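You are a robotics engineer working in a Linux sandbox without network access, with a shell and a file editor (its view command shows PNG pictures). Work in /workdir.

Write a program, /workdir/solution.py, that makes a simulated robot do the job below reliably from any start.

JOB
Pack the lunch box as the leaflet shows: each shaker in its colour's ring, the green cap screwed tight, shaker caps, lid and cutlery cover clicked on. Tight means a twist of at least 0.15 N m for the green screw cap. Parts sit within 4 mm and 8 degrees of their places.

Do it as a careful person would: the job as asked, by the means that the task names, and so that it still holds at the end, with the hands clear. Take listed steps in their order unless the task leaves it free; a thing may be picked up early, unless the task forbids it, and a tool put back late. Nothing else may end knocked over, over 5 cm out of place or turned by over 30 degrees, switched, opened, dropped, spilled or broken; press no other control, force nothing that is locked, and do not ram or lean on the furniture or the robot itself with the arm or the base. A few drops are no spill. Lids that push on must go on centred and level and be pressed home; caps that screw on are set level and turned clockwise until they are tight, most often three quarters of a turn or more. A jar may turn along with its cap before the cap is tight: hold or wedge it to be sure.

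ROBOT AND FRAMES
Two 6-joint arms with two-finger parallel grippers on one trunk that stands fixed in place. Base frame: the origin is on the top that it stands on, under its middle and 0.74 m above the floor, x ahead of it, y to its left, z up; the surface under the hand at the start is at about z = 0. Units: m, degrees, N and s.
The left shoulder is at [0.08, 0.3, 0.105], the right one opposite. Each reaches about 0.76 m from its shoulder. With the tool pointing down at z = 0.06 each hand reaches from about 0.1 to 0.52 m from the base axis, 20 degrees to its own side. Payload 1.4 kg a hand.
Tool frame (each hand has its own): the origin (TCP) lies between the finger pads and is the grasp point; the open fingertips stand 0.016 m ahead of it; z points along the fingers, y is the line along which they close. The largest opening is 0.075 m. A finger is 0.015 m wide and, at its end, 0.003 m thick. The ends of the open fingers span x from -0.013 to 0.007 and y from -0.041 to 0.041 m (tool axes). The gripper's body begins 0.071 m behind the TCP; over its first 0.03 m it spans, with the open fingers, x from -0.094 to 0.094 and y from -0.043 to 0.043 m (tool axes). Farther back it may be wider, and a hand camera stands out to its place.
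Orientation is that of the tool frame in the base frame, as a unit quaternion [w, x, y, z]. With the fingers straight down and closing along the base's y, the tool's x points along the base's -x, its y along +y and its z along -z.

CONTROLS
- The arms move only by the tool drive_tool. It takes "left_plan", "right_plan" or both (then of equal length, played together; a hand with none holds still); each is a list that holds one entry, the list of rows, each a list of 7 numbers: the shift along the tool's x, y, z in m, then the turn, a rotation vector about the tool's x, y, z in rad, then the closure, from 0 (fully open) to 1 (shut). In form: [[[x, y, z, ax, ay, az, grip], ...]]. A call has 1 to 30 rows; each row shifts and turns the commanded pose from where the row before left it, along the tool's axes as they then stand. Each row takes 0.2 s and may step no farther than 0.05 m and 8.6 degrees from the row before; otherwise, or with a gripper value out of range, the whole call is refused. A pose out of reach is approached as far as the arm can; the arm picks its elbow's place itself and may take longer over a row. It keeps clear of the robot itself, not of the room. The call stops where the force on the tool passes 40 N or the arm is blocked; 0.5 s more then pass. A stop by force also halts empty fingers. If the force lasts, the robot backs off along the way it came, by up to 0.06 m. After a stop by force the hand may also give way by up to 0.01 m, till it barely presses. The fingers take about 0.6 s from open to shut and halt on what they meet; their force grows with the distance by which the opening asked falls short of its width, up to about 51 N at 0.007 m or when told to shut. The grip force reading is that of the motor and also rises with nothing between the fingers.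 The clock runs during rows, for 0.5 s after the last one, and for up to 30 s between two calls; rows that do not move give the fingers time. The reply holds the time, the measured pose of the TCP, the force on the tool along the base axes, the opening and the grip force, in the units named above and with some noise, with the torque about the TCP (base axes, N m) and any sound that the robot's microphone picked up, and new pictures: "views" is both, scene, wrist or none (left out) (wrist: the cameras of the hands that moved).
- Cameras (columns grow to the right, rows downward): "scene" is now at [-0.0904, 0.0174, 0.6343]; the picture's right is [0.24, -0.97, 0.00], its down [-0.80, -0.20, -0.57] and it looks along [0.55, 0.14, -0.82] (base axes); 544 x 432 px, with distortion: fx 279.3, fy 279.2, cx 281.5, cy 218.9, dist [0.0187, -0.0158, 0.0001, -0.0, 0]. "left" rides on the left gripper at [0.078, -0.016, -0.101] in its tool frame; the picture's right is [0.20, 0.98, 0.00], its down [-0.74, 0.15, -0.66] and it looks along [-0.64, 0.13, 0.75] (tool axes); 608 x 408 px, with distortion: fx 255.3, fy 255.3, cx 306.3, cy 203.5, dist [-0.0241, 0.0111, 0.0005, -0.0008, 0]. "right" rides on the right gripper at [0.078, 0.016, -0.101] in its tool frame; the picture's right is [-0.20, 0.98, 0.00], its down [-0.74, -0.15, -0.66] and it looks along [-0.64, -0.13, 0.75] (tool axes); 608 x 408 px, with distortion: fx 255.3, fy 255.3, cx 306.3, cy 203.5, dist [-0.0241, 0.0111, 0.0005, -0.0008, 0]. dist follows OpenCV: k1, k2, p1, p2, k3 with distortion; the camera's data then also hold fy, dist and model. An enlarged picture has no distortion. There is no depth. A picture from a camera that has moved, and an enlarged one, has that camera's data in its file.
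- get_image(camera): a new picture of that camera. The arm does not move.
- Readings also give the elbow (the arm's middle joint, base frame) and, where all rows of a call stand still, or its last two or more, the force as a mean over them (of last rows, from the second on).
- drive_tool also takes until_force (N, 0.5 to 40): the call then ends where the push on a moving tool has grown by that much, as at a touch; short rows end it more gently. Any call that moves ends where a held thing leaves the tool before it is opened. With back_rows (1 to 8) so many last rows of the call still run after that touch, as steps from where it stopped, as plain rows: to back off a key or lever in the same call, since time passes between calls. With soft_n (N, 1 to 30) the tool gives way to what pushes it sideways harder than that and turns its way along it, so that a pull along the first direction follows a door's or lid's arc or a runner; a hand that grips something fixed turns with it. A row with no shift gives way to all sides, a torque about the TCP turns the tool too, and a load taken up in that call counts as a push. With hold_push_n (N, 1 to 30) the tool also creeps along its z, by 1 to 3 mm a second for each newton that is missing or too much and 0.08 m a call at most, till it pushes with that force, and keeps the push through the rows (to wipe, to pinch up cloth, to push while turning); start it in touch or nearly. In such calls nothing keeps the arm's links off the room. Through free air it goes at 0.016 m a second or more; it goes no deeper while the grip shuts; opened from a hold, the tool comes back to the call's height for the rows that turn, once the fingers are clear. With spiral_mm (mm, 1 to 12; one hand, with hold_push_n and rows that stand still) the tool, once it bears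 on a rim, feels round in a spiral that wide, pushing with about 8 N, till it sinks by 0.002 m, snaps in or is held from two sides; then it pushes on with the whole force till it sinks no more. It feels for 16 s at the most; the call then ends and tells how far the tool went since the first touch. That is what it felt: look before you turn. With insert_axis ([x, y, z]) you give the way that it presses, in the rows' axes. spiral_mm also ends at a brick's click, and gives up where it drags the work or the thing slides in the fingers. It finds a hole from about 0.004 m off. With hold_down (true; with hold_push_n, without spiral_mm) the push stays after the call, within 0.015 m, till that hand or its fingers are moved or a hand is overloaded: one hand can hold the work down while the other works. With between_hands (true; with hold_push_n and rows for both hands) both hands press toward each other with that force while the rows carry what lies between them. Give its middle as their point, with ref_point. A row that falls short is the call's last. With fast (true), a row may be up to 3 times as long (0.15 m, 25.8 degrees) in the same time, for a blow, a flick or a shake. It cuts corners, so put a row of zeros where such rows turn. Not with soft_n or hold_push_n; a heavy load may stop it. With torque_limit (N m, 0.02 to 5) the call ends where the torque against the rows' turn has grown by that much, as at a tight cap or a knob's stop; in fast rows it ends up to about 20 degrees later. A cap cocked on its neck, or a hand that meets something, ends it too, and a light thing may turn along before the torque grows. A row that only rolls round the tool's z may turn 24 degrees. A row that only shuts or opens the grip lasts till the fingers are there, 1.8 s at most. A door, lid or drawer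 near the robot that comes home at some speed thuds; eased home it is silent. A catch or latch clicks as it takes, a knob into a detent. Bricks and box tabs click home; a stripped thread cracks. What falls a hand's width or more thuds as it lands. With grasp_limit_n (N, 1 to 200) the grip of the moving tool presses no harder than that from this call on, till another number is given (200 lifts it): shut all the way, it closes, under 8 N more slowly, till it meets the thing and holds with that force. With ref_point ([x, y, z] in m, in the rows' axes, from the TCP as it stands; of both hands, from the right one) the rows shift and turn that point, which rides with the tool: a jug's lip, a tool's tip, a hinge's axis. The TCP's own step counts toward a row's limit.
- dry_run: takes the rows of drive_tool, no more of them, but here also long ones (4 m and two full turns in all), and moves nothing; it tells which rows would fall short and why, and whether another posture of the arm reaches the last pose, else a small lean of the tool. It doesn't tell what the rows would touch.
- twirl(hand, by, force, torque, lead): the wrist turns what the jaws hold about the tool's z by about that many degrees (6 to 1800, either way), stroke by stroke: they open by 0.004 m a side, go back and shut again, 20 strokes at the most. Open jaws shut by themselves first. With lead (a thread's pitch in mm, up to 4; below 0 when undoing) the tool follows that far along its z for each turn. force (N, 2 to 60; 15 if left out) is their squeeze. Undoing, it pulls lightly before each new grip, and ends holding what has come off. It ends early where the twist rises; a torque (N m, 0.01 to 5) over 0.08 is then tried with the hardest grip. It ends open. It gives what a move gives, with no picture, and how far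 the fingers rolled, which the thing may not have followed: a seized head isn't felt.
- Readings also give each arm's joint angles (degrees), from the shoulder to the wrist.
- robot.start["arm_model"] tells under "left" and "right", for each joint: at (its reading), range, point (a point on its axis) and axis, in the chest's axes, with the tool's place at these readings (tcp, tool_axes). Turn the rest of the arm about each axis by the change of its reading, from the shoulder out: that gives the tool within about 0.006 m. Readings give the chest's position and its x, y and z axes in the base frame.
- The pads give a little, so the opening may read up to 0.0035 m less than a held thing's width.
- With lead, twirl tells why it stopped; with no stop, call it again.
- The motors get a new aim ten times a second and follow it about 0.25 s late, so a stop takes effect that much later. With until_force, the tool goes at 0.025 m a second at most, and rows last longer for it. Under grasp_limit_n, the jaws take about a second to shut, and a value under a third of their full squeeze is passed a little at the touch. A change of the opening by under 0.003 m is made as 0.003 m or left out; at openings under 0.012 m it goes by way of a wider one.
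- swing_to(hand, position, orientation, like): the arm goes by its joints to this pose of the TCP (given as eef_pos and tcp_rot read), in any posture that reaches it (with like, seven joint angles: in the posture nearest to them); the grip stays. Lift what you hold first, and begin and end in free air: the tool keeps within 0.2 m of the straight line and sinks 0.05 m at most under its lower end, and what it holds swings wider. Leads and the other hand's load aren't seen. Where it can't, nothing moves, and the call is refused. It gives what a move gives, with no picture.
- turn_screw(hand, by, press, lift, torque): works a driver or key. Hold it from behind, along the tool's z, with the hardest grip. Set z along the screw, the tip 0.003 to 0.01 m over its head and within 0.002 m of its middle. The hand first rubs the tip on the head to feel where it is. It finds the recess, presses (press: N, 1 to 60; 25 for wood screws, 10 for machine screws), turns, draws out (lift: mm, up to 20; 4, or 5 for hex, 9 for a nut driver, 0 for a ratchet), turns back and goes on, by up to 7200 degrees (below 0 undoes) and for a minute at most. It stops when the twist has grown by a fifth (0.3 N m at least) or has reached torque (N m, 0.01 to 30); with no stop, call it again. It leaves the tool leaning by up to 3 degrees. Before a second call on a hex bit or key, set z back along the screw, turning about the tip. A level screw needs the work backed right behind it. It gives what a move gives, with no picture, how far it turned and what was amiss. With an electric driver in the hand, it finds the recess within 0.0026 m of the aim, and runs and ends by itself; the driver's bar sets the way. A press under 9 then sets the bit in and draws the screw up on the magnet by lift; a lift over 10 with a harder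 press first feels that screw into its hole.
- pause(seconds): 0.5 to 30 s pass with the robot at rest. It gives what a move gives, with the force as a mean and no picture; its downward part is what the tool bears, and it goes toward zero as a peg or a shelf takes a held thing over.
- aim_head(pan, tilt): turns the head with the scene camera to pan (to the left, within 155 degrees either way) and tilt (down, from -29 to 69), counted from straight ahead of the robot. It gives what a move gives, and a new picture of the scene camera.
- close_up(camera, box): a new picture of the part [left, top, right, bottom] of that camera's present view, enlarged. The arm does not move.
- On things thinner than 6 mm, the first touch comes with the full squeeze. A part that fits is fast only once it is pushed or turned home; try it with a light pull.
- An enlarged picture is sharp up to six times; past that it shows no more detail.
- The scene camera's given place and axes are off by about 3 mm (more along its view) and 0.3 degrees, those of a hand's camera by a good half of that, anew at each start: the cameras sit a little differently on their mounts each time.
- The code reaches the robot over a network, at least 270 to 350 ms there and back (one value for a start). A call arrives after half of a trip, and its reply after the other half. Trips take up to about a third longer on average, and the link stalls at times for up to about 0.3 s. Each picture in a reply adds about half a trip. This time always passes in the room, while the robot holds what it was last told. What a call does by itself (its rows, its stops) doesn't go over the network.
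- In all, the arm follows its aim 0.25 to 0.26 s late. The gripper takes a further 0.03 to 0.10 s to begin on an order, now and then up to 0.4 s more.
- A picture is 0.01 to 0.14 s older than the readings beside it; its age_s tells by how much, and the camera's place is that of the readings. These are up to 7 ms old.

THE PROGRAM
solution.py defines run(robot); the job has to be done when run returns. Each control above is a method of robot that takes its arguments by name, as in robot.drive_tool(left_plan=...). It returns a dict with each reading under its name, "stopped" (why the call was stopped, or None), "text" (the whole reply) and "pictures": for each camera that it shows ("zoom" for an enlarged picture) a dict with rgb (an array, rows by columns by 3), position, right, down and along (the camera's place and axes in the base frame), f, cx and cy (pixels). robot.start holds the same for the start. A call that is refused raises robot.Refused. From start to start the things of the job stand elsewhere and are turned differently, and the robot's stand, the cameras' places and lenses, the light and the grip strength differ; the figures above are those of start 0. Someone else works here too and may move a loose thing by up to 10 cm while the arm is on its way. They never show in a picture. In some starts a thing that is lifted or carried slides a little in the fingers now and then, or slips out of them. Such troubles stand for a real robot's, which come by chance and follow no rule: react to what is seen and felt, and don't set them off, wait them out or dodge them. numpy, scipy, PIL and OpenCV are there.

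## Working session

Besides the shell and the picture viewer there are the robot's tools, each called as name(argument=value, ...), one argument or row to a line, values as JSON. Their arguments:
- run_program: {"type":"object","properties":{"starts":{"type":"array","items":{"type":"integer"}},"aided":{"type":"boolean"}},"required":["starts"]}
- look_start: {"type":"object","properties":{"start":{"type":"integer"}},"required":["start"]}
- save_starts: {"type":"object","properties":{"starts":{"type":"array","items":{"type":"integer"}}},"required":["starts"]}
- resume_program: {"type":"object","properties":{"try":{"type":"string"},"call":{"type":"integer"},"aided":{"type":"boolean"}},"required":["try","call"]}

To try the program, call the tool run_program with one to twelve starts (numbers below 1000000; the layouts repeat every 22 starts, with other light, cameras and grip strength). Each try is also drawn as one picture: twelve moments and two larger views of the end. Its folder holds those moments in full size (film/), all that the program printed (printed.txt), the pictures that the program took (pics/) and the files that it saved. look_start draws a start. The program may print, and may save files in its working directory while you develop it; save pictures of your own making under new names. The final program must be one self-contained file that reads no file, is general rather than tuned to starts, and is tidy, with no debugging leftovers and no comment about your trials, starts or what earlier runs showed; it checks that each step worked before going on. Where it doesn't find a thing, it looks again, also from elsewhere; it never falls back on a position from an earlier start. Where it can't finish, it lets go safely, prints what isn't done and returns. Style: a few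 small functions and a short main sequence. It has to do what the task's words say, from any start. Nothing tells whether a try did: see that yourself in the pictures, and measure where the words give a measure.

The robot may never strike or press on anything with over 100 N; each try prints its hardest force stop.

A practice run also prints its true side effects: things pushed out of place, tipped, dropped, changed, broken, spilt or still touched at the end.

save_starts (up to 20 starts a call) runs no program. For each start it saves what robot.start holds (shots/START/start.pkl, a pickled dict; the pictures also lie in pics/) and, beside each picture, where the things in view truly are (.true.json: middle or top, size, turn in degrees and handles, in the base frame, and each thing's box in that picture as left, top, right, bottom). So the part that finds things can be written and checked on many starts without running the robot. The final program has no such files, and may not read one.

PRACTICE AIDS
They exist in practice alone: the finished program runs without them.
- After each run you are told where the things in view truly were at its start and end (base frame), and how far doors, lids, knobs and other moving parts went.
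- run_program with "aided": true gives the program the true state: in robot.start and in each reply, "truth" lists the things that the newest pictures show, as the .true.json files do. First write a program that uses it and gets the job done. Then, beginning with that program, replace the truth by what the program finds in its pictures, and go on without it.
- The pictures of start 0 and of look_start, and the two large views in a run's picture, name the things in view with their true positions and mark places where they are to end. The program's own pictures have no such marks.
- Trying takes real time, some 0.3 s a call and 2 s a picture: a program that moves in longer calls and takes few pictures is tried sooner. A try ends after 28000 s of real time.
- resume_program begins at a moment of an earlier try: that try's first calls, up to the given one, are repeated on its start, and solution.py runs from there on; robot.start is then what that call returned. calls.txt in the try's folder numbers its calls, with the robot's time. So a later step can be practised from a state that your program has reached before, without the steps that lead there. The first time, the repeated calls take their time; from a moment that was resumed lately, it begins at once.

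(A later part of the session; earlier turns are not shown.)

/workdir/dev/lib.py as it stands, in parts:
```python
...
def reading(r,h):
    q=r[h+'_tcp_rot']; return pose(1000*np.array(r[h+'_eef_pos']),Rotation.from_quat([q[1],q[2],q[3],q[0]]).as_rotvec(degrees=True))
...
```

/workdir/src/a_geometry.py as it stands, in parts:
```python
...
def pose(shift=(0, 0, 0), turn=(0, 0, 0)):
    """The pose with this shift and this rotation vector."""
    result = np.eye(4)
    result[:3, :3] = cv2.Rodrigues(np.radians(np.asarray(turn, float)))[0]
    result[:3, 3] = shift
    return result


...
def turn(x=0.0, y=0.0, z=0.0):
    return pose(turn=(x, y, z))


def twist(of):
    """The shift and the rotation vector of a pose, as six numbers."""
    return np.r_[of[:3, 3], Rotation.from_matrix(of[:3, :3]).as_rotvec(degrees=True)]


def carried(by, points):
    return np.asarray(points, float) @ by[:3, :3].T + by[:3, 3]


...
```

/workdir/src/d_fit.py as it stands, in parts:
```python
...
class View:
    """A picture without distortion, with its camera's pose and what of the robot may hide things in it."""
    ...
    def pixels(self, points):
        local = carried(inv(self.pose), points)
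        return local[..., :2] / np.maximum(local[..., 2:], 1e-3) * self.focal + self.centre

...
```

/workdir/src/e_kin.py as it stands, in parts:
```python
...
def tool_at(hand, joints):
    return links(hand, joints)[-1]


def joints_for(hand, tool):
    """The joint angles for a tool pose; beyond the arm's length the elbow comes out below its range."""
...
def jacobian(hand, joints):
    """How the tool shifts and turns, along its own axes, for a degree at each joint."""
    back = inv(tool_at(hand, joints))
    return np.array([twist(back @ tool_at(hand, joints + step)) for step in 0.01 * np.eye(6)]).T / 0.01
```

View /workdir/tmp/a.png

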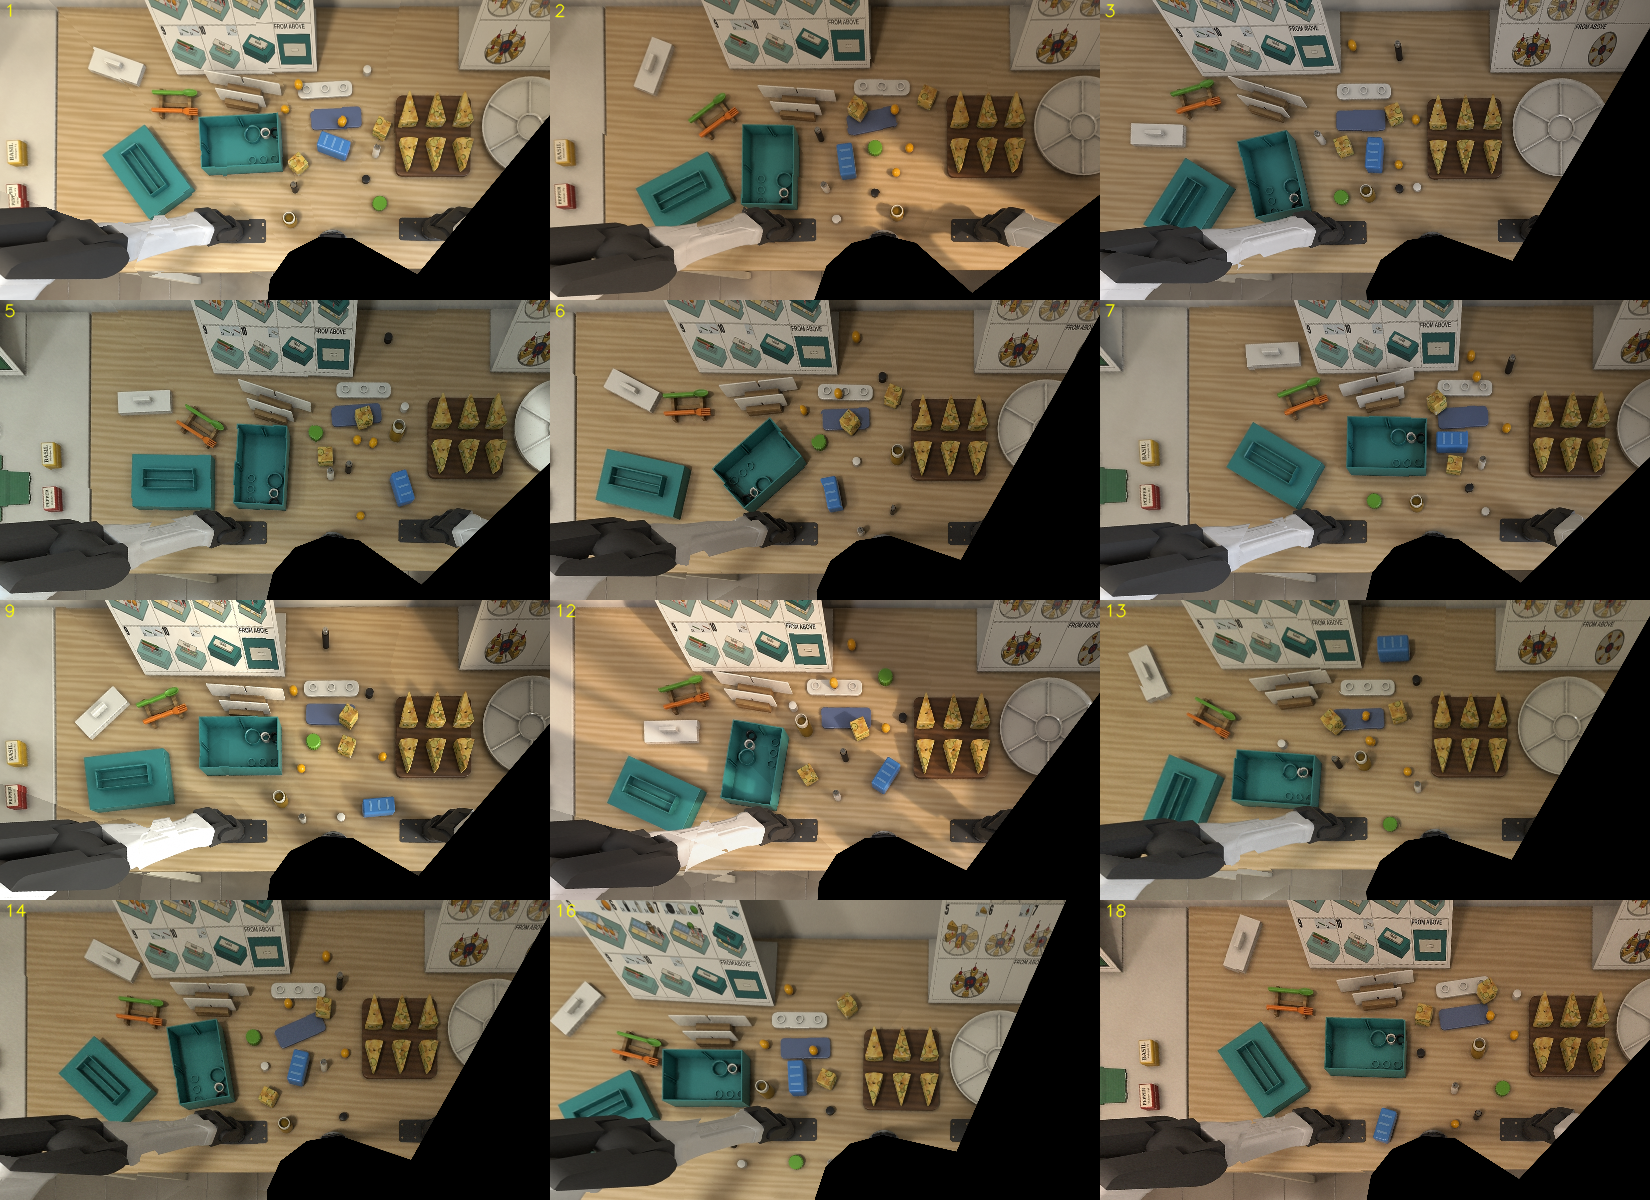

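View /workdir/tmp/b.png

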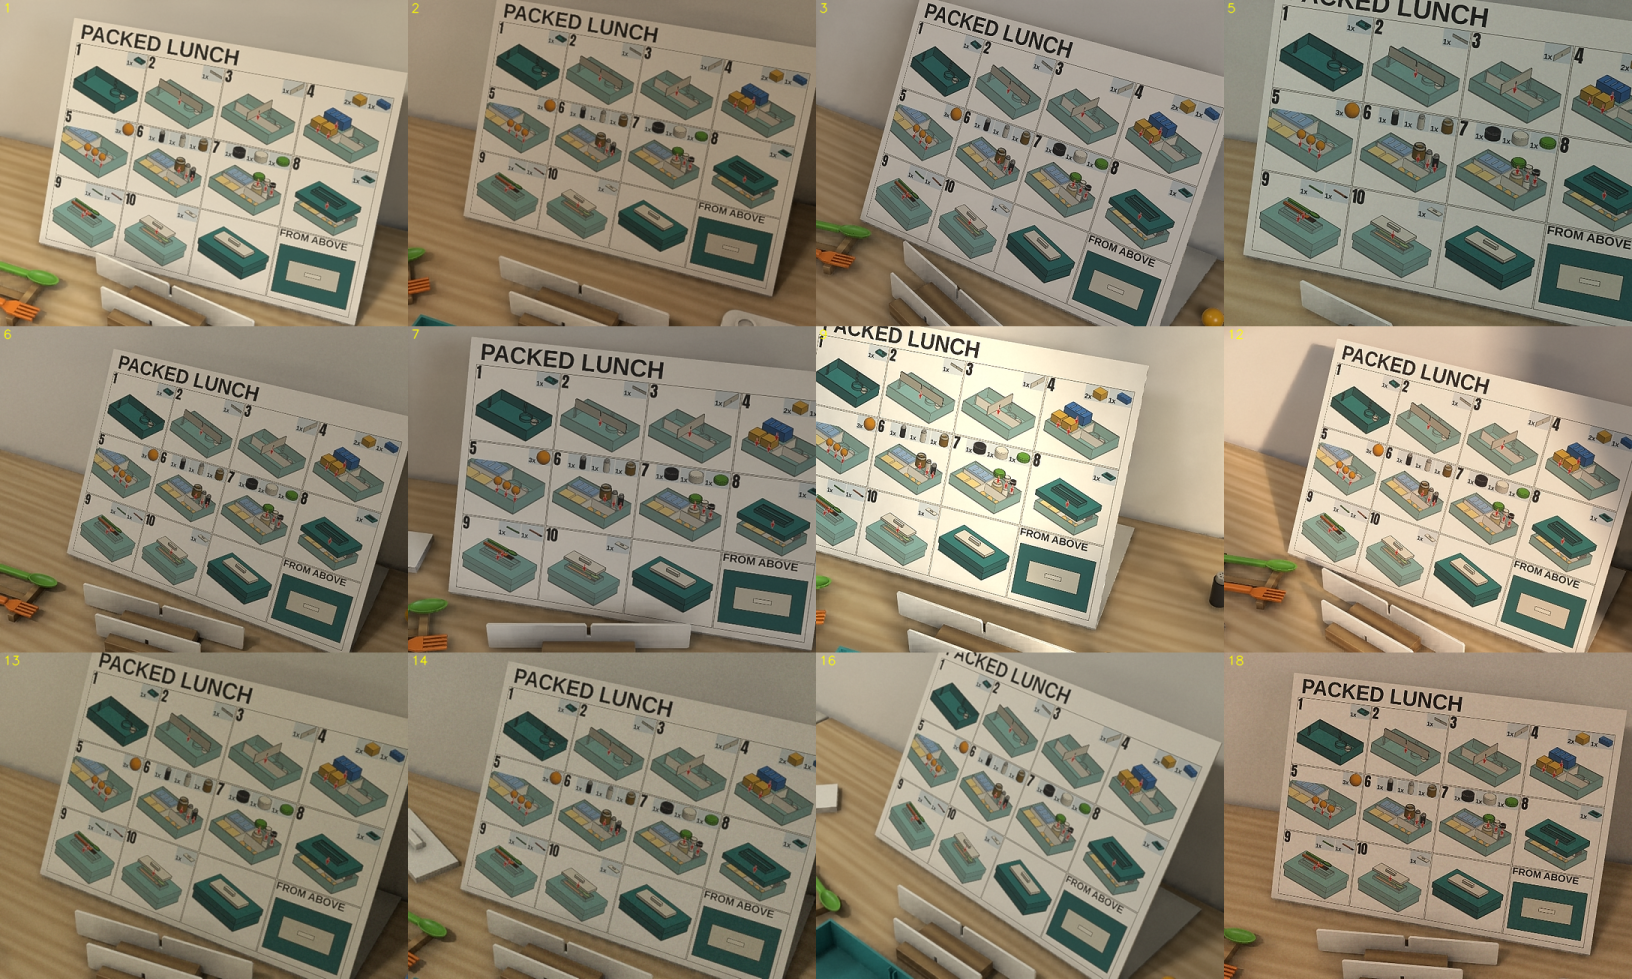

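```bash
cd /workdir
cat > dev/x.py <<'EOF'
from lib import *
class Rec:
    def __init__(s,robot): s.r=robot; s.log=[]; s.Refused=robot.Refused; s.start=robot.start
    def __getattr__(s,n):
        def f(**k):
            r=getattr(s.r,n)(**k); s.log.append((n,k,{a:b for a,b in r.items() if a not in('pictures','truth')})); return r
        return f
    def note(s,*a): s.log.append(('note',a,{}))
    def save(s): pickle.dump(s.log,open('log.pkl','wb'))
class A:
    def __init__(s,robot,h): s.r=robot; s.h=h; s.grip=0; s.read(robot.start)
    def read(s,r):
        s.last=r; s.q=(np.delete(r[s.h+'_joint angles'],2)+joints_for(s.h,reading(r,s.h)))/2; return r
    def swing(s,q):
        T=tool_at(s.h,q); x=Rotation.from_matrix(T[:3,:3]).as_quat(); s.aim=np.array(q,float)
        return s.read(s.r.swing_to(hand=s.h,position=list(T[:3,3]/1e3),orientation=[x[3],*x[:3]]))
    def path(s,qs,tail=0,**k):
        rows=[]
        for q in qs:
            d=twist(inv(tool_at(s.h,s.aim))@tool_at(s.h,q)); rows.append([*d[:3]/1e3,*np.radians(d[3:]),s.grip]); s.aim=np.array(q,float)
        rows+=[[0]*6+[s.grip]]*tail
        for i in range(0,len(rows),30): r=s.read(s.r.drive_tool(**{s.h+'_plan':[rows[i:i+30]]},**k))
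        return r
    def move(s,q,n=1,**k):
        q=np.array(q,float)
        while True:
            qs=np.linspace(s.aim,q,n+1); d=np.array([twist(inv(tool_at(s.h,a))@tool_at(s.h,b)) for a,b in zip(qs,qs[1:])])
            if norm(d[:,:3],axis=1).max()<45 and norm(d[:,3:],axis=1).max()<8.3: return s.path(qs[1:],**k)
            n+=1
def zoom(robot,cam,v,P,z=6):
    u=v.pixels(np.array(P,float)); half=v.size/z/2; u=np.clip(u,half,v.size-half)
    return View(robot.close_up(camera=cam,box=[int(x) for x in np.r_[u-half,u+half]])['pictures']['zoom'])
EOF
cat > solution.py <<'EOF'
import sys; sys.path.insert(0,'/workdir/dev')
from x import *
def run(robot):
    robot=Rec(robot)
    try: {14.0:landing,-14.0:press,7.3:photos}[robot.start['head pan, tilt'][0]](robot)
    finally: robot.save()
LAG=np.array([.45,.9,1.05,.85,.72,.6])
def landing(robot):
    a=A(robot,'left'); a.swing([0,10,95,70,90,0]); rng=np.random.default_rng(0)
    for i in range(12):
        T=pose((rng.uniform(230,400),rng.uniform(120,420),rng.uniform(75,100)),(0,0,rng.uniform(-80,80)))@DOWN; q=joints_for('left',T)
        if q[3]>86: continue
        a.move(q+np.sign(q-a.q)*LAG,tail=1); robot.note('A0',q,a.q)
        for k in range(2):
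            a.move(np.where(abs(q-a.q)>.15,q+np.sign(q-a.q)*LAG*1.1,a.aim),tail=1); robot.note('A%d'%(k+1),q,a.q)
        for name,n,back in (('C',3,1.5),('D',5,1.5),('E',2,1.5)):
            s=np.sign(jacobian('left',q)[2]+1e-3*rng.normal(size=6)); lag=LAG.copy()
            for k in range(2):
                b=q-s*(back+LAG); a.path([b,b,*np.linspace(q-s*(back-lag),q+s*lag,n+1)[1:]],tail=1); robot.note(name+str(k),q,a.q,s); lag+=s*(q-a.q)
def press(robot):
    a=A(robot,'left'); a.swing([0,10,95,70,90,0]); a.grip=1
    for P,yaw in (((300,400),0),((260,380),90)):
        at=lambda z:joints_for('left',pose((*P,z),(0,0,yaw))@DOWN)
        a.move(at(60),tail=4); a.move(at(35),3)
        for z in np.arange(30,-28,-4):
            r=a.move(at(z),tail=2); robot.note('press',z,a.aim,a.q,r['left_eef_pos'],r['left_contact_force'],r['left_moment'],r['stopped'])
            if r['stopped']: break
        a.swing(at(90)); a.move(at(45),3)
        r=a.path([at(z) for z in np.arange(40,-10,-5)],until_force=4); robot.note('until',r['text'],a.q)
        r=a.path([],tail=3); robot.note('after',r['left_eef_pos'],r['left_contact_force'],a.q)
        r=a.path([],tail=15,hold_push_n=25); robot.note('hold',r['text'],a.q)
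        r=a.path([],tail=3); robot.note('after',r['left_eef_pos'],r['left_contact_force'],a.q)
        r=a.read(robot.drive_tool(left_plan=[[[0,0,-.01,0,0,0,1]]*5])); robot.note('after',r['left_eef_pos'],r['left_contact_force'],a.q)
        a.swing(at(90))
def photos(robot):
    a=A(robot,'left'); a.swing([0,-15,75,75,90,0]); b=A(robot,'right'); b.swing([0,-15,75,75,90,0])
    for g in (0,.5,1):
        a.grip=b.grip=g; a.path([],tail=5); b.path([],tail=5); robot.get_image(camera='left'); robot.get_image(camera='right')
    a.grip=b.grip=0; b.path([],tail=3)
    for y in (150,50,-40):
        a.move(joints_for('left',pose((400,y,170),(0,0,-15))@turn(y=-42)@DOWN),tail=2); v=View(robot.get_image(camera='left')['pictures']['left'])
        for z in (190,120,50): zoom(robot,'left',v,(560+z*.25,y,z),3.5)
    a.move(joints_for('left',pose((250,130,260),(0,0,-45))@turn(y=-50)@DOWN),tail=2)
    v=View(robot.aim_head(pan=15,tilt=50)['pictures']['scene'])
    for roll in (0,90,-90):
        q=a.aim.copy(); q[5]=roll; a.move(q,tail=2); T=tool_at('left',a.q); robot.note('grip',T); zoom(robot,'scene',v,carried(T,(0,0,-70)),2.2)
EOF
```

```text
(no output)
```

run_program(
  starts=[0,4,8],
  aided=true,
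)

```text
start 0: the program ran to its end; ended at 224 s after 109 calls; force stops 0; side effects: none; picture: runs/009_start0/film.png
truly, at the start (base frame, m): lunch box middle [0.305, 0.249, 0.021], turned -97.0 degrees; long divider middle [0.486, 0.246, 0.024], turned -85.0 degrees; short divider middle [0.442, 0.242, 0.024], turned -85.0 degrees; ice pack middle [0.428, -0.124, 0.018], turned -92.0 degrees; frittata square middle [0.173, 0.139, 0.015], turned 85.0 degrees; frittata square middle [0.542, -0.154, 0.015], turned -13.0 degrees; orange tomato middle [0.558, -0.073, 0.012], turned -99.0 degrees; orange tomato middle [0.595, -0.019, 0.012], turned -143.0 degrees; orange tomato middle [0.414, 0.068, 0.018], turned 116.0 degrees; dressing pot middle [0.128, -0.135, 0.022], turned -170.0 degrees; salt shaker middle [0.121, 0.18, 0.022], turned -119.0 degrees; pepper shaker middle [0.278, 0.008, 0.022], turned 177.0 degrees; travel fork middle [0.421, 0.471, 0.016], turned -118.0 degrees; travel spoon middle [0.468, 0.446, 0.016], turned -118.0 degrees; green screw cap middle [0.248, -0.052, 0.008], turned 171.0 degrees; white shaker cap middle [0.099, 0.098, 0.006], turned -153.0 degrees
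truly, at the end (base frame, m): lunch box middle [0.276, 0.31, 0.021], turned -97.0 degrees; long divider middle [0.486, 0.246, 0.024], turned -85.0 degrees; short divider middle [0.442, 0.242, 0.024], turned -85.0 degrees; ice pack middle [0.428, -0.124, 0.018], turned -92.0 degrees; frittata square middle [0.173, 0.139, 0.015], turned 85.0 degrees; frittata square middle [0.542, -0.154, 0.015], turned -13.0 degrees; orange tomato middle [0.558, -0.073, 0.012], turned -99.0 degrees; orange tomato middle [0.595, -0.019, 0.012], turned -143.0 degrees; orange tomato middle [0.414, 0.068, 0.018], turned 116.0 degrees; dressing pot middle [0.128, -0.135, 0.022], turned -170.0 degrees; salt shaker middle [0.121, 0.18, 0.022], turned -119.0 degrees; pepper shaker middle [0.278, 0.008, 0.022], turned 177.0 degrees; travel fork middle [0.421, 0.471, 0.016], turned -118.0 degrees; travel spoon middle [0.468, 0.446, 0.016], turned -118.0 degrees; green screw cap middle [0.248, -0.052, 0.008], turned 171.0 degrees; white shaker cap middle [0.099, 0.098, 0.006], turned -153.0 degrees

start 4: the program ran to its end; ended at 85 s after 51 calls; force stops 0; side effects: none; picture: runs/009_start4/film.png
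truly, at the start (base frame, m): lunch box middle [0.323, -0.131, 0.021], turned -89.0 degrees; long divider middle [0.481, -0.174, 0.024], turned -83.0 degrees; short divider middle [0.437, -0.179, 0.024], turned -83.0 degrees; ice pack middle [0.291, -0.365, 0.018], turned -176.0 degrees; frittata square middle [0.414, -0.292, 0.019], turned 11.0 degrees; frittata square middle [0.343, -0.516, 0.015], turned -14.0 degrees; orange tomato middle [0.406, -0.363, 0.018], turned 130.0 degrees; orange tomato middle [0.309, -0.305, 0.012], turned -150.0 degrees; orange tomato middle [0.55, -0.412, 0.012], turned 149.0 degrees; dressing pot middle [0.104, -0.026, 0.022], turned 83.0 degrees; salt shaker middle [0.082, -0.518, 0.022], turned -61.0 degrees; pepper shaker middle [0.246, -0.465, 0.022], turned 57.0 degrees; travel fork middle [0.421, 0.079, 0.016], turned -92.0 degrees; travel spoon middle [0.474, 0.077, 0.016], turned -92.0 degrees; green screw cap middle [0.146, -0.41, 0.008], turned -77.0 degrees; white shaker cap middle [0.528, -0.525, 0.006], turned -170.0 degrees
truly, at the end (base frame, m): lunch box middle [0.323, -0.131, 0.021], turned -89.0 degrees; long divider middle [0.481, -0.174, 0.024], turned -83.0 degrees; short divider middle [0.437, -0.179, 0.024], turned -83.0 degrees; ice pack middle [0.291, -0.365, 0.018], turned -176.0 degrees; frittata square middle [0.414, -0.292, 0.019], turned 11.0 degrees; frittata square middle [0.343, -0.516, 0.015], turned -14.0 degrees; orange tomato middle [0.406, -0.363, 0.018], turned 130.0 degrees; orange tomato middle [0.309, -0.305, 0.012], turned -150.0 degrees; orange tomato middle [0.55, -0.412, 0.012], turned 149.0 degrees; dressing pot middle [0.104, -0.026, 0.022], turned 83.0 degrees; salt shaker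 middle [0.082, -0.518, 0.022], turned -61.0 degrees; pepper shaker middle [0.246, -0.465, 0.022], turned 57.0 degrees; travel fork middle [0.421, 0.079, 0.016], turned -92.0 degrees; travel spoon middle [0.474, 0.077, 0.016], turned -92.0 degrees; green screw cap middle [0.146, -0.41, 0.008], turned -77.0 degrees; white shaker cap middle [0.528, -0.525, 0.006], turned -170.0 degrees

start 8: the program ran to its end; ended at 49 s after 38 calls; force stops 0; side effects: none; picture: runs/009_start8/film.png
truly, at the start (base frame, m): lunch box middle [0.312, 0.055, 0.021], turned -90.0 degrees; long divider middle [0.486, 0.061, 0.024], turned -88.0 degrees; short divider middle [0.442, 0.06, 0.024], turned -88.0 degrees; ice pack middle [0.592, -0.343, 0.018], turned -111.0 degrees; frittata square middle [0.387, -0.344, 0.015], turned 108.0 degrees; frittata square middle [0.273, -0.116, 0.015], turned 112.0 degrees; orange tomato middle [0.484, -0.314, 0.012], turned -17.0 degrees; orange tomato middle [0.326, -0.242, 0.012], turned 84.0 degrees; orange tomato middle [0.224, -0.197, 0.012], turned 118.0 degrees; dressing pot middle [0.175, 0.123, 0.022], turned -97.0 degrees; salt shaker middle [0.186, -0.111, 0.022], turned 106.0 degrees; pepper shaker middle [0.249, -0.264, 0.022], turned -56.0 degrees; travel fork middle [0.43, 0.309, 0.016], turned -99.0 degrees; travel spoon middle [0.482, 0.301, 0.016], turned -99.0 degrees; green screw cap middle [0.255, -0.335, 0.008], turned 165.0 degrees; white shaker cap middle [0.175, -0.171, 0.006], turned 20.0 degrees
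truly, at the end (base frame, m): lunch box middle [0.312, 0.055, 0.021], turned -90.0 degrees; long divider middle [0.486, 0.061, 0.024], turned -88.0 degrees; short divider middle [0.442, 0.06, 0.024], turned -88.0 degrees; ice pack middle [0.592, -0.343, 0.018], turned -111.0 degrees; frittata square middle [0.387, -0.344, 0.015], turned 108.0 degrees; frittata square middle [0.273, -0.116, 0.015], turned 112.0 degrees; orange tomato middle [0.484, -0.314, 0.012], turned -17.0 degrees; orange tomato middle [0.326, -0.242, 0.012], turned 84.0 degrees; orange tomato middle [0.224, -0.197, 0.012], turned 118.0 degrees; dressing pot middle [0.175, 0.123, 0.022], turned -97.0 degrees; salt shaker middle [0.186, -0.111, 0.022], turned 106.0 degrees; pepper shaker middle [0.249, -0.264, 0.022], turned -56.0 degrees; travel fork middle [0.43, 0.309, 0.016], turned -99.0 degrees; travel spoon middle [0.482, 0.301, 0.016], turned -99.0 degrees; green screw cap middle [0.255, -0.335, 0.008], turned 165.0 degrees; white shaker cap middle [0.175, -0.171, 0.006], turned 20.0 degrees
```

```bash
cd /workdir; cat > tmp/an2.py <<'EOF'
import sys; sys.path.insert(0,'dev')
from lib import *
from collections import defaultdict
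log=pickle.load(open('runs/009_start0/log.pkl','rb')); E=defaultdict(list)
for n,a,_ in log:
    if n=='note': E[a[0]].append(np.r_[(a[2]-a[1])*(a[3] if len(a)>3 else 1),norm((tool_at('left',a[2])-tool_at('left',a[1]))[:2,3])])
for k,v in E.items(): v=np.array(v); print(k,len(v),'mean',v.mean(0),'sd',v[:,:6].std(0),'max %.1f'%v[:,6].max())
log=pickle.load(open('runs/009_start4/log.pkl','rb'))
for n,a,_ in log:
    if n=='note':
        if a[0]=='press':
            if a[1]%8==6: print(a[1],a[2]-a[3],np.array(a[4])*1e3,*a[5:])
        elif a[0]=='after': print(a[0],np.array(a[1])*1e3,a[2],a[3])
        else: print(a[0],[l for l in a[1].split('\n') if not l.startswith(('right','chest','head','left_tcp','left_el','left_op','left_gr','left joints'))])
EOF
python3 tmp/an2.py
```

```text
A0 12 mean [ 0.05  0.08  0.11 -0.02  0.   -0.07  1.91] sd [0.27 0.14 0.15 0.15 0.32 0.48] max 3.8
A1 12 mean [-0.09  0.05  0.03  0.02  0.03 -0.06  1.16] sd [0.12 0.13 0.22 0.22 0.12 0.2 ] max 2.3
A2 12 mean [ 0.02  0.11 -0.08 -0.01  0.07  0.01  0.95] sd [0.08 0.17 0.19 0.16 0.23 0.1 ] max 2.4
C0 12 mean [0.08 0.06 0.35 0.2  0.16 0.09 1.15] sd [0.08 0.19 0.11 0.14 0.11 0.2 ] max 1.9
C1 12 mean [-0.03  0.01 -0.02 -0.02 -0.03 -0.01  0.67] sd [0.11 0.21 0.22 0.15 0.14 0.15] max 1.5
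D0 12 mean [0.04 0.07 0.31 0.18 0.17 0.1  0.97] sd [0.1  0.17 0.14 0.17 0.07 0.15] max 1.5
D1 12 mean [ 0.07  0.02  0.01 -0.01 -0.03 -0.15  0.56] sd [0.1  0.18 0.19 0.2  0.09 0.16] max 1.2
E0 12 mean [0.1  0.16 0.36 0.15 0.16 0.02 1.4 ] sd [0.1  0.19 0.22 0.17 0.13 0.13] max 2.0
E1 12 mean [ 0.01 -0.04  0.03  0.03 -0.05 -0.01  0.6 ] sd [0.14 0.12 0.17 0.19 0.16 0.16] max 1.3
30 [-0.11  0.87  0.71 -0.64  0.32 -0.59] [302.8 398.9  36.6] [-0.2, -0.2, 0.2] [-0.03, 0.01, 0.03] None
22 [-0.09  0.81  0.59 -0.69  0.33 -0.63] [302.1 398.7  27.9] [-0.6, 0.0, 1.4] [-0.02, 0.03, 0.03] None
14 [-0.1   0.82  0.57 -0.5   0.3  -0.64] [302.9 399.1  19.5] [0.6, 0.3, 1.6] [0.0, 0.03, -0.01] None
6 [-0.1   1.13  1.1  -1.34  0.3  -0.58] [303.2 399.3  15.1] [1.1, 0.7, 5.5] [-0.01, 0.02, 0.03] None
-2 [-0.07  1.9   2.05 -3.07  0.3  -0.56] [303.2 399.5  14.6] [2.1, 0.4, 12.2] [-0.05, 0.01, 0.04] None
-10 [-0.02  2.81  2.92 -4.84  0.3  -0.56] [303.2 399.5  14.4] [1.4, -0.9, 19.0] [-0.05, 0.05, 0.03] None
-18 [-0.13  3.68  3.71 -6.55  0.3  -0.56] [303.5 399.   13.7] [0.5, -0.7, 24.1] [-0.05, 0.08, 0.08] None
-26 [-0.07  4.69  4.14 -8.32  0.3  -0.44] [301.2 399.   12.3] [1.5, -1.0, 28.6] [-0.1, 0.09, 0.03] None
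until ['time: 32.3', 'left_eef_pos: [0.3011, 0.3985, 0.0157]', 'left_contact_force: [1.1, -0.8, 2.7]', 'left_moment: [0.01, -0.02, -0.03]', 'left_joint angles: [-19.3, 11.3, 0.0, 117.7, 50.6, 89.7, -18.9]', "stopped in row 10 (left hand): the force on the tool changed by as much as was asked; the commanded pose now lies on the row's line, as far along as the tool got"]
after [300.8 398.3  15.7] [-1.5, -0.8, -0.1] [-19.29  11.35 117.65  50.73  89.69 -18.91]
hold ['time: 37.6', 'left_eef_pos: [0.3011, 0.399, 0.0139]', 'left_contact_force: [0.9, 0.1, 25.1]', 'left_mean force: [0.68, -0.89, 19.42]', 'left_moment: [-0.07, -0.14, 0.01]', 'left_joint angles: [-19.3, 11.4, 0.0, 118.1, 50.0, 89.7, -18.9]']
after [301.1 399.   13.9] [0.8, 0.2, 25.4] [-19.33  11.42 118.03  50.    89.7  -18.96]
after [298.4 397.3  22.3] [-1.2, 0.5, -1.6] [-19.21  11.01 116.53  53.    89.71 -18.89]
30 [-0.44  0.47  0.99 -1.02  0.17  0.45] [262.3 379.   35.8] [0.3, 0.0, 0.5] [-0.05, 0.02, -0.04] None
22 [-0.39  0.51  1.1  -1.1   0.22  0.5 ] [262.8 379.5  28.3] [-0.5, 0.1, 1.6] [-0.04, 0.01, -0.03] None
14 [-0.37  0.71  0.94 -1.13  0.22  0.52] [262.  379.2  20.2] [0.3, -0.4, 1.5] [-0.06, -0.01, -0.04] None
6 [-0.32  1.03  1.65 -2.34  0.17  0.52] [262.2 379.6  16.4] [-0.1, -0.4, 7.0] [0.07, 0.04, 0.0] None
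-2 [-0.21  1.98  2.69 -4.37  0.29  0.59] [262.2 379.7  15.9] [-1.1, 0.7, 16.6] [0.15, 0.07, -0.03] None
-10 [ 0.07  2.99  3.62 -6.33  0.67  0.56] [262.2 379.6  15.4] [-1.7, 1.5, 24.1] [0.2, 0.08, -0.04] None
-18 [-0.02  3.59  4.2  -8.36  0.76  0.6 ] [259.9 377.6  12.1] [-2.7, 2.3, 30.0] [0.23, 0.13, 0.03] None
-26 [  0.08   4.75   5.03 -10.34   0.86   0.7 ] [259.9 377.7  11.4] [-4.5, 2.2, 37.1] [0.31, 0.11, 0.04] None
until ['time: 75.0', 'left_eef_pos: [0.2609, 0.3794, 0.0169]', 'left_contact_force: [0.2, 0.7, 3.2]', 'left_moment: [0.07, 0.02, 0.01]', 'left_joint angles: [-32.1, -2.3, 0.0, 132.5, 49.7, 89.3, 57.6]', "stopped in row 9 (left hand): the force on the tool changed by as much as was asked; the commanded pose now lies on the row's line, as far along as the tool got"]
after [260.8 379.   16.9] [0.7, -0.1, -0.3] [-31.87  -2.33 132.43  49.74  89.42  57.73]
hold ['time: 80.2', 'left_eef_pos: [0.2609, 0.3794, 0.0153]', 'left_contact_force: [-3.5, 1.2, 26.3]', 'left_mean force: [-2.14, 1.53, 21.06]', 'left_moment: [0.24, 0.12, 0.0]', 'left_joint angles: [-32.0, -2.3, 0.0, 132.8, 49.2, 89.4, 57.6]']
after [260.9 379.4  15.3] [-2.4, 0.8, 25.6] [-31.98  -2.33 132.82  49.17  89.39  57.62]
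after [260.4 378.9  34.3] [0.4, -0.2, -0.5] [-31.98  -3.78 129.5   54.59  89.32  57.71]
```

```bash
cd /workdir
ls runs/009_start8/pics/*.png | xargs -n1 basename | tr '\n' ' '; python3 dev/mont.py 3 0.9 $(ls runs/009_start8/pics/*left.png | sed -n '2,4p') $(ls runs/009_start8/pics/*zoom.png | tail -3)
```

```text
000_left.png 000_right.png 000_scene.png 006_left.png 007_right.png 011_left.png 012_right.png 016_left.png 017_right.png 021_left.png 022_zoom.png 023_zoom.png 024_zoom.png 026_left.png 027_zoom.png 028_zoom.png 030_zoom.png 032_left.png 033_zoom.png 034_zoom.png 035_zoom.png 038_scene.png 040_zoom.png 043_zoom.png 046_zoom.png 
```

View /workdir/tmp/a.png

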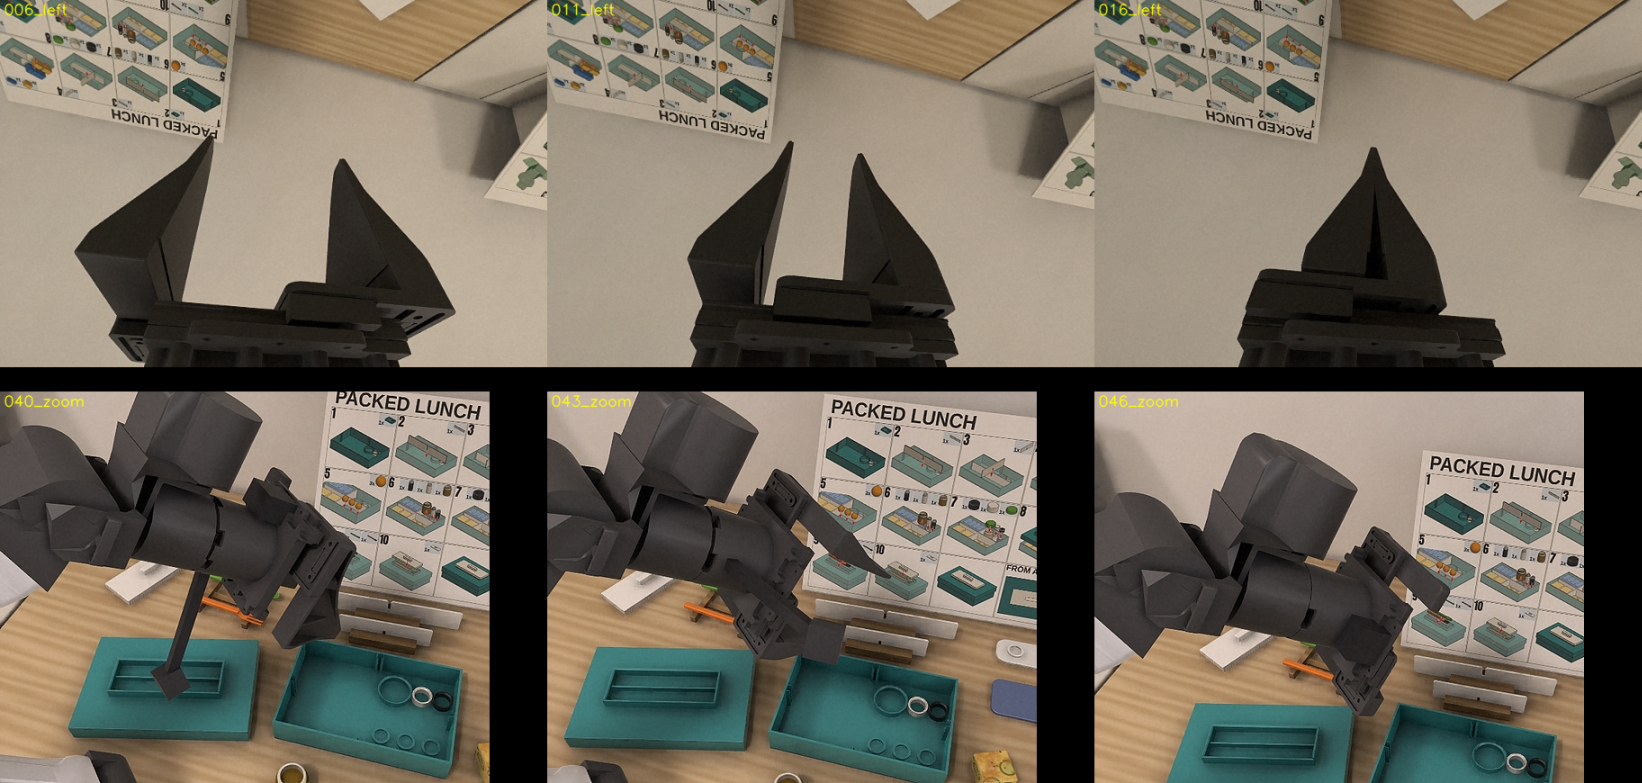

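```bash
cd /workdir; ls; wc -l src/* dev/*
```

```text
dev
pics
runs
shots
solution.py
src
start0
tmp
     53 src/a_geometry.py
     80 src/b_solids.py
     10 src/c_parts.py
    159 src/d_fit.py
     48 src/e_kin.py
      0 dev/__pycache__
     49 dev/kin.py
     27 dev/lib.py
     30 dev/mont.py
     13 dev/rect.py
     41 dev/util.py
     32 dev/x.py
    542 totalwc: dev/__pycache__: Is a directory
```

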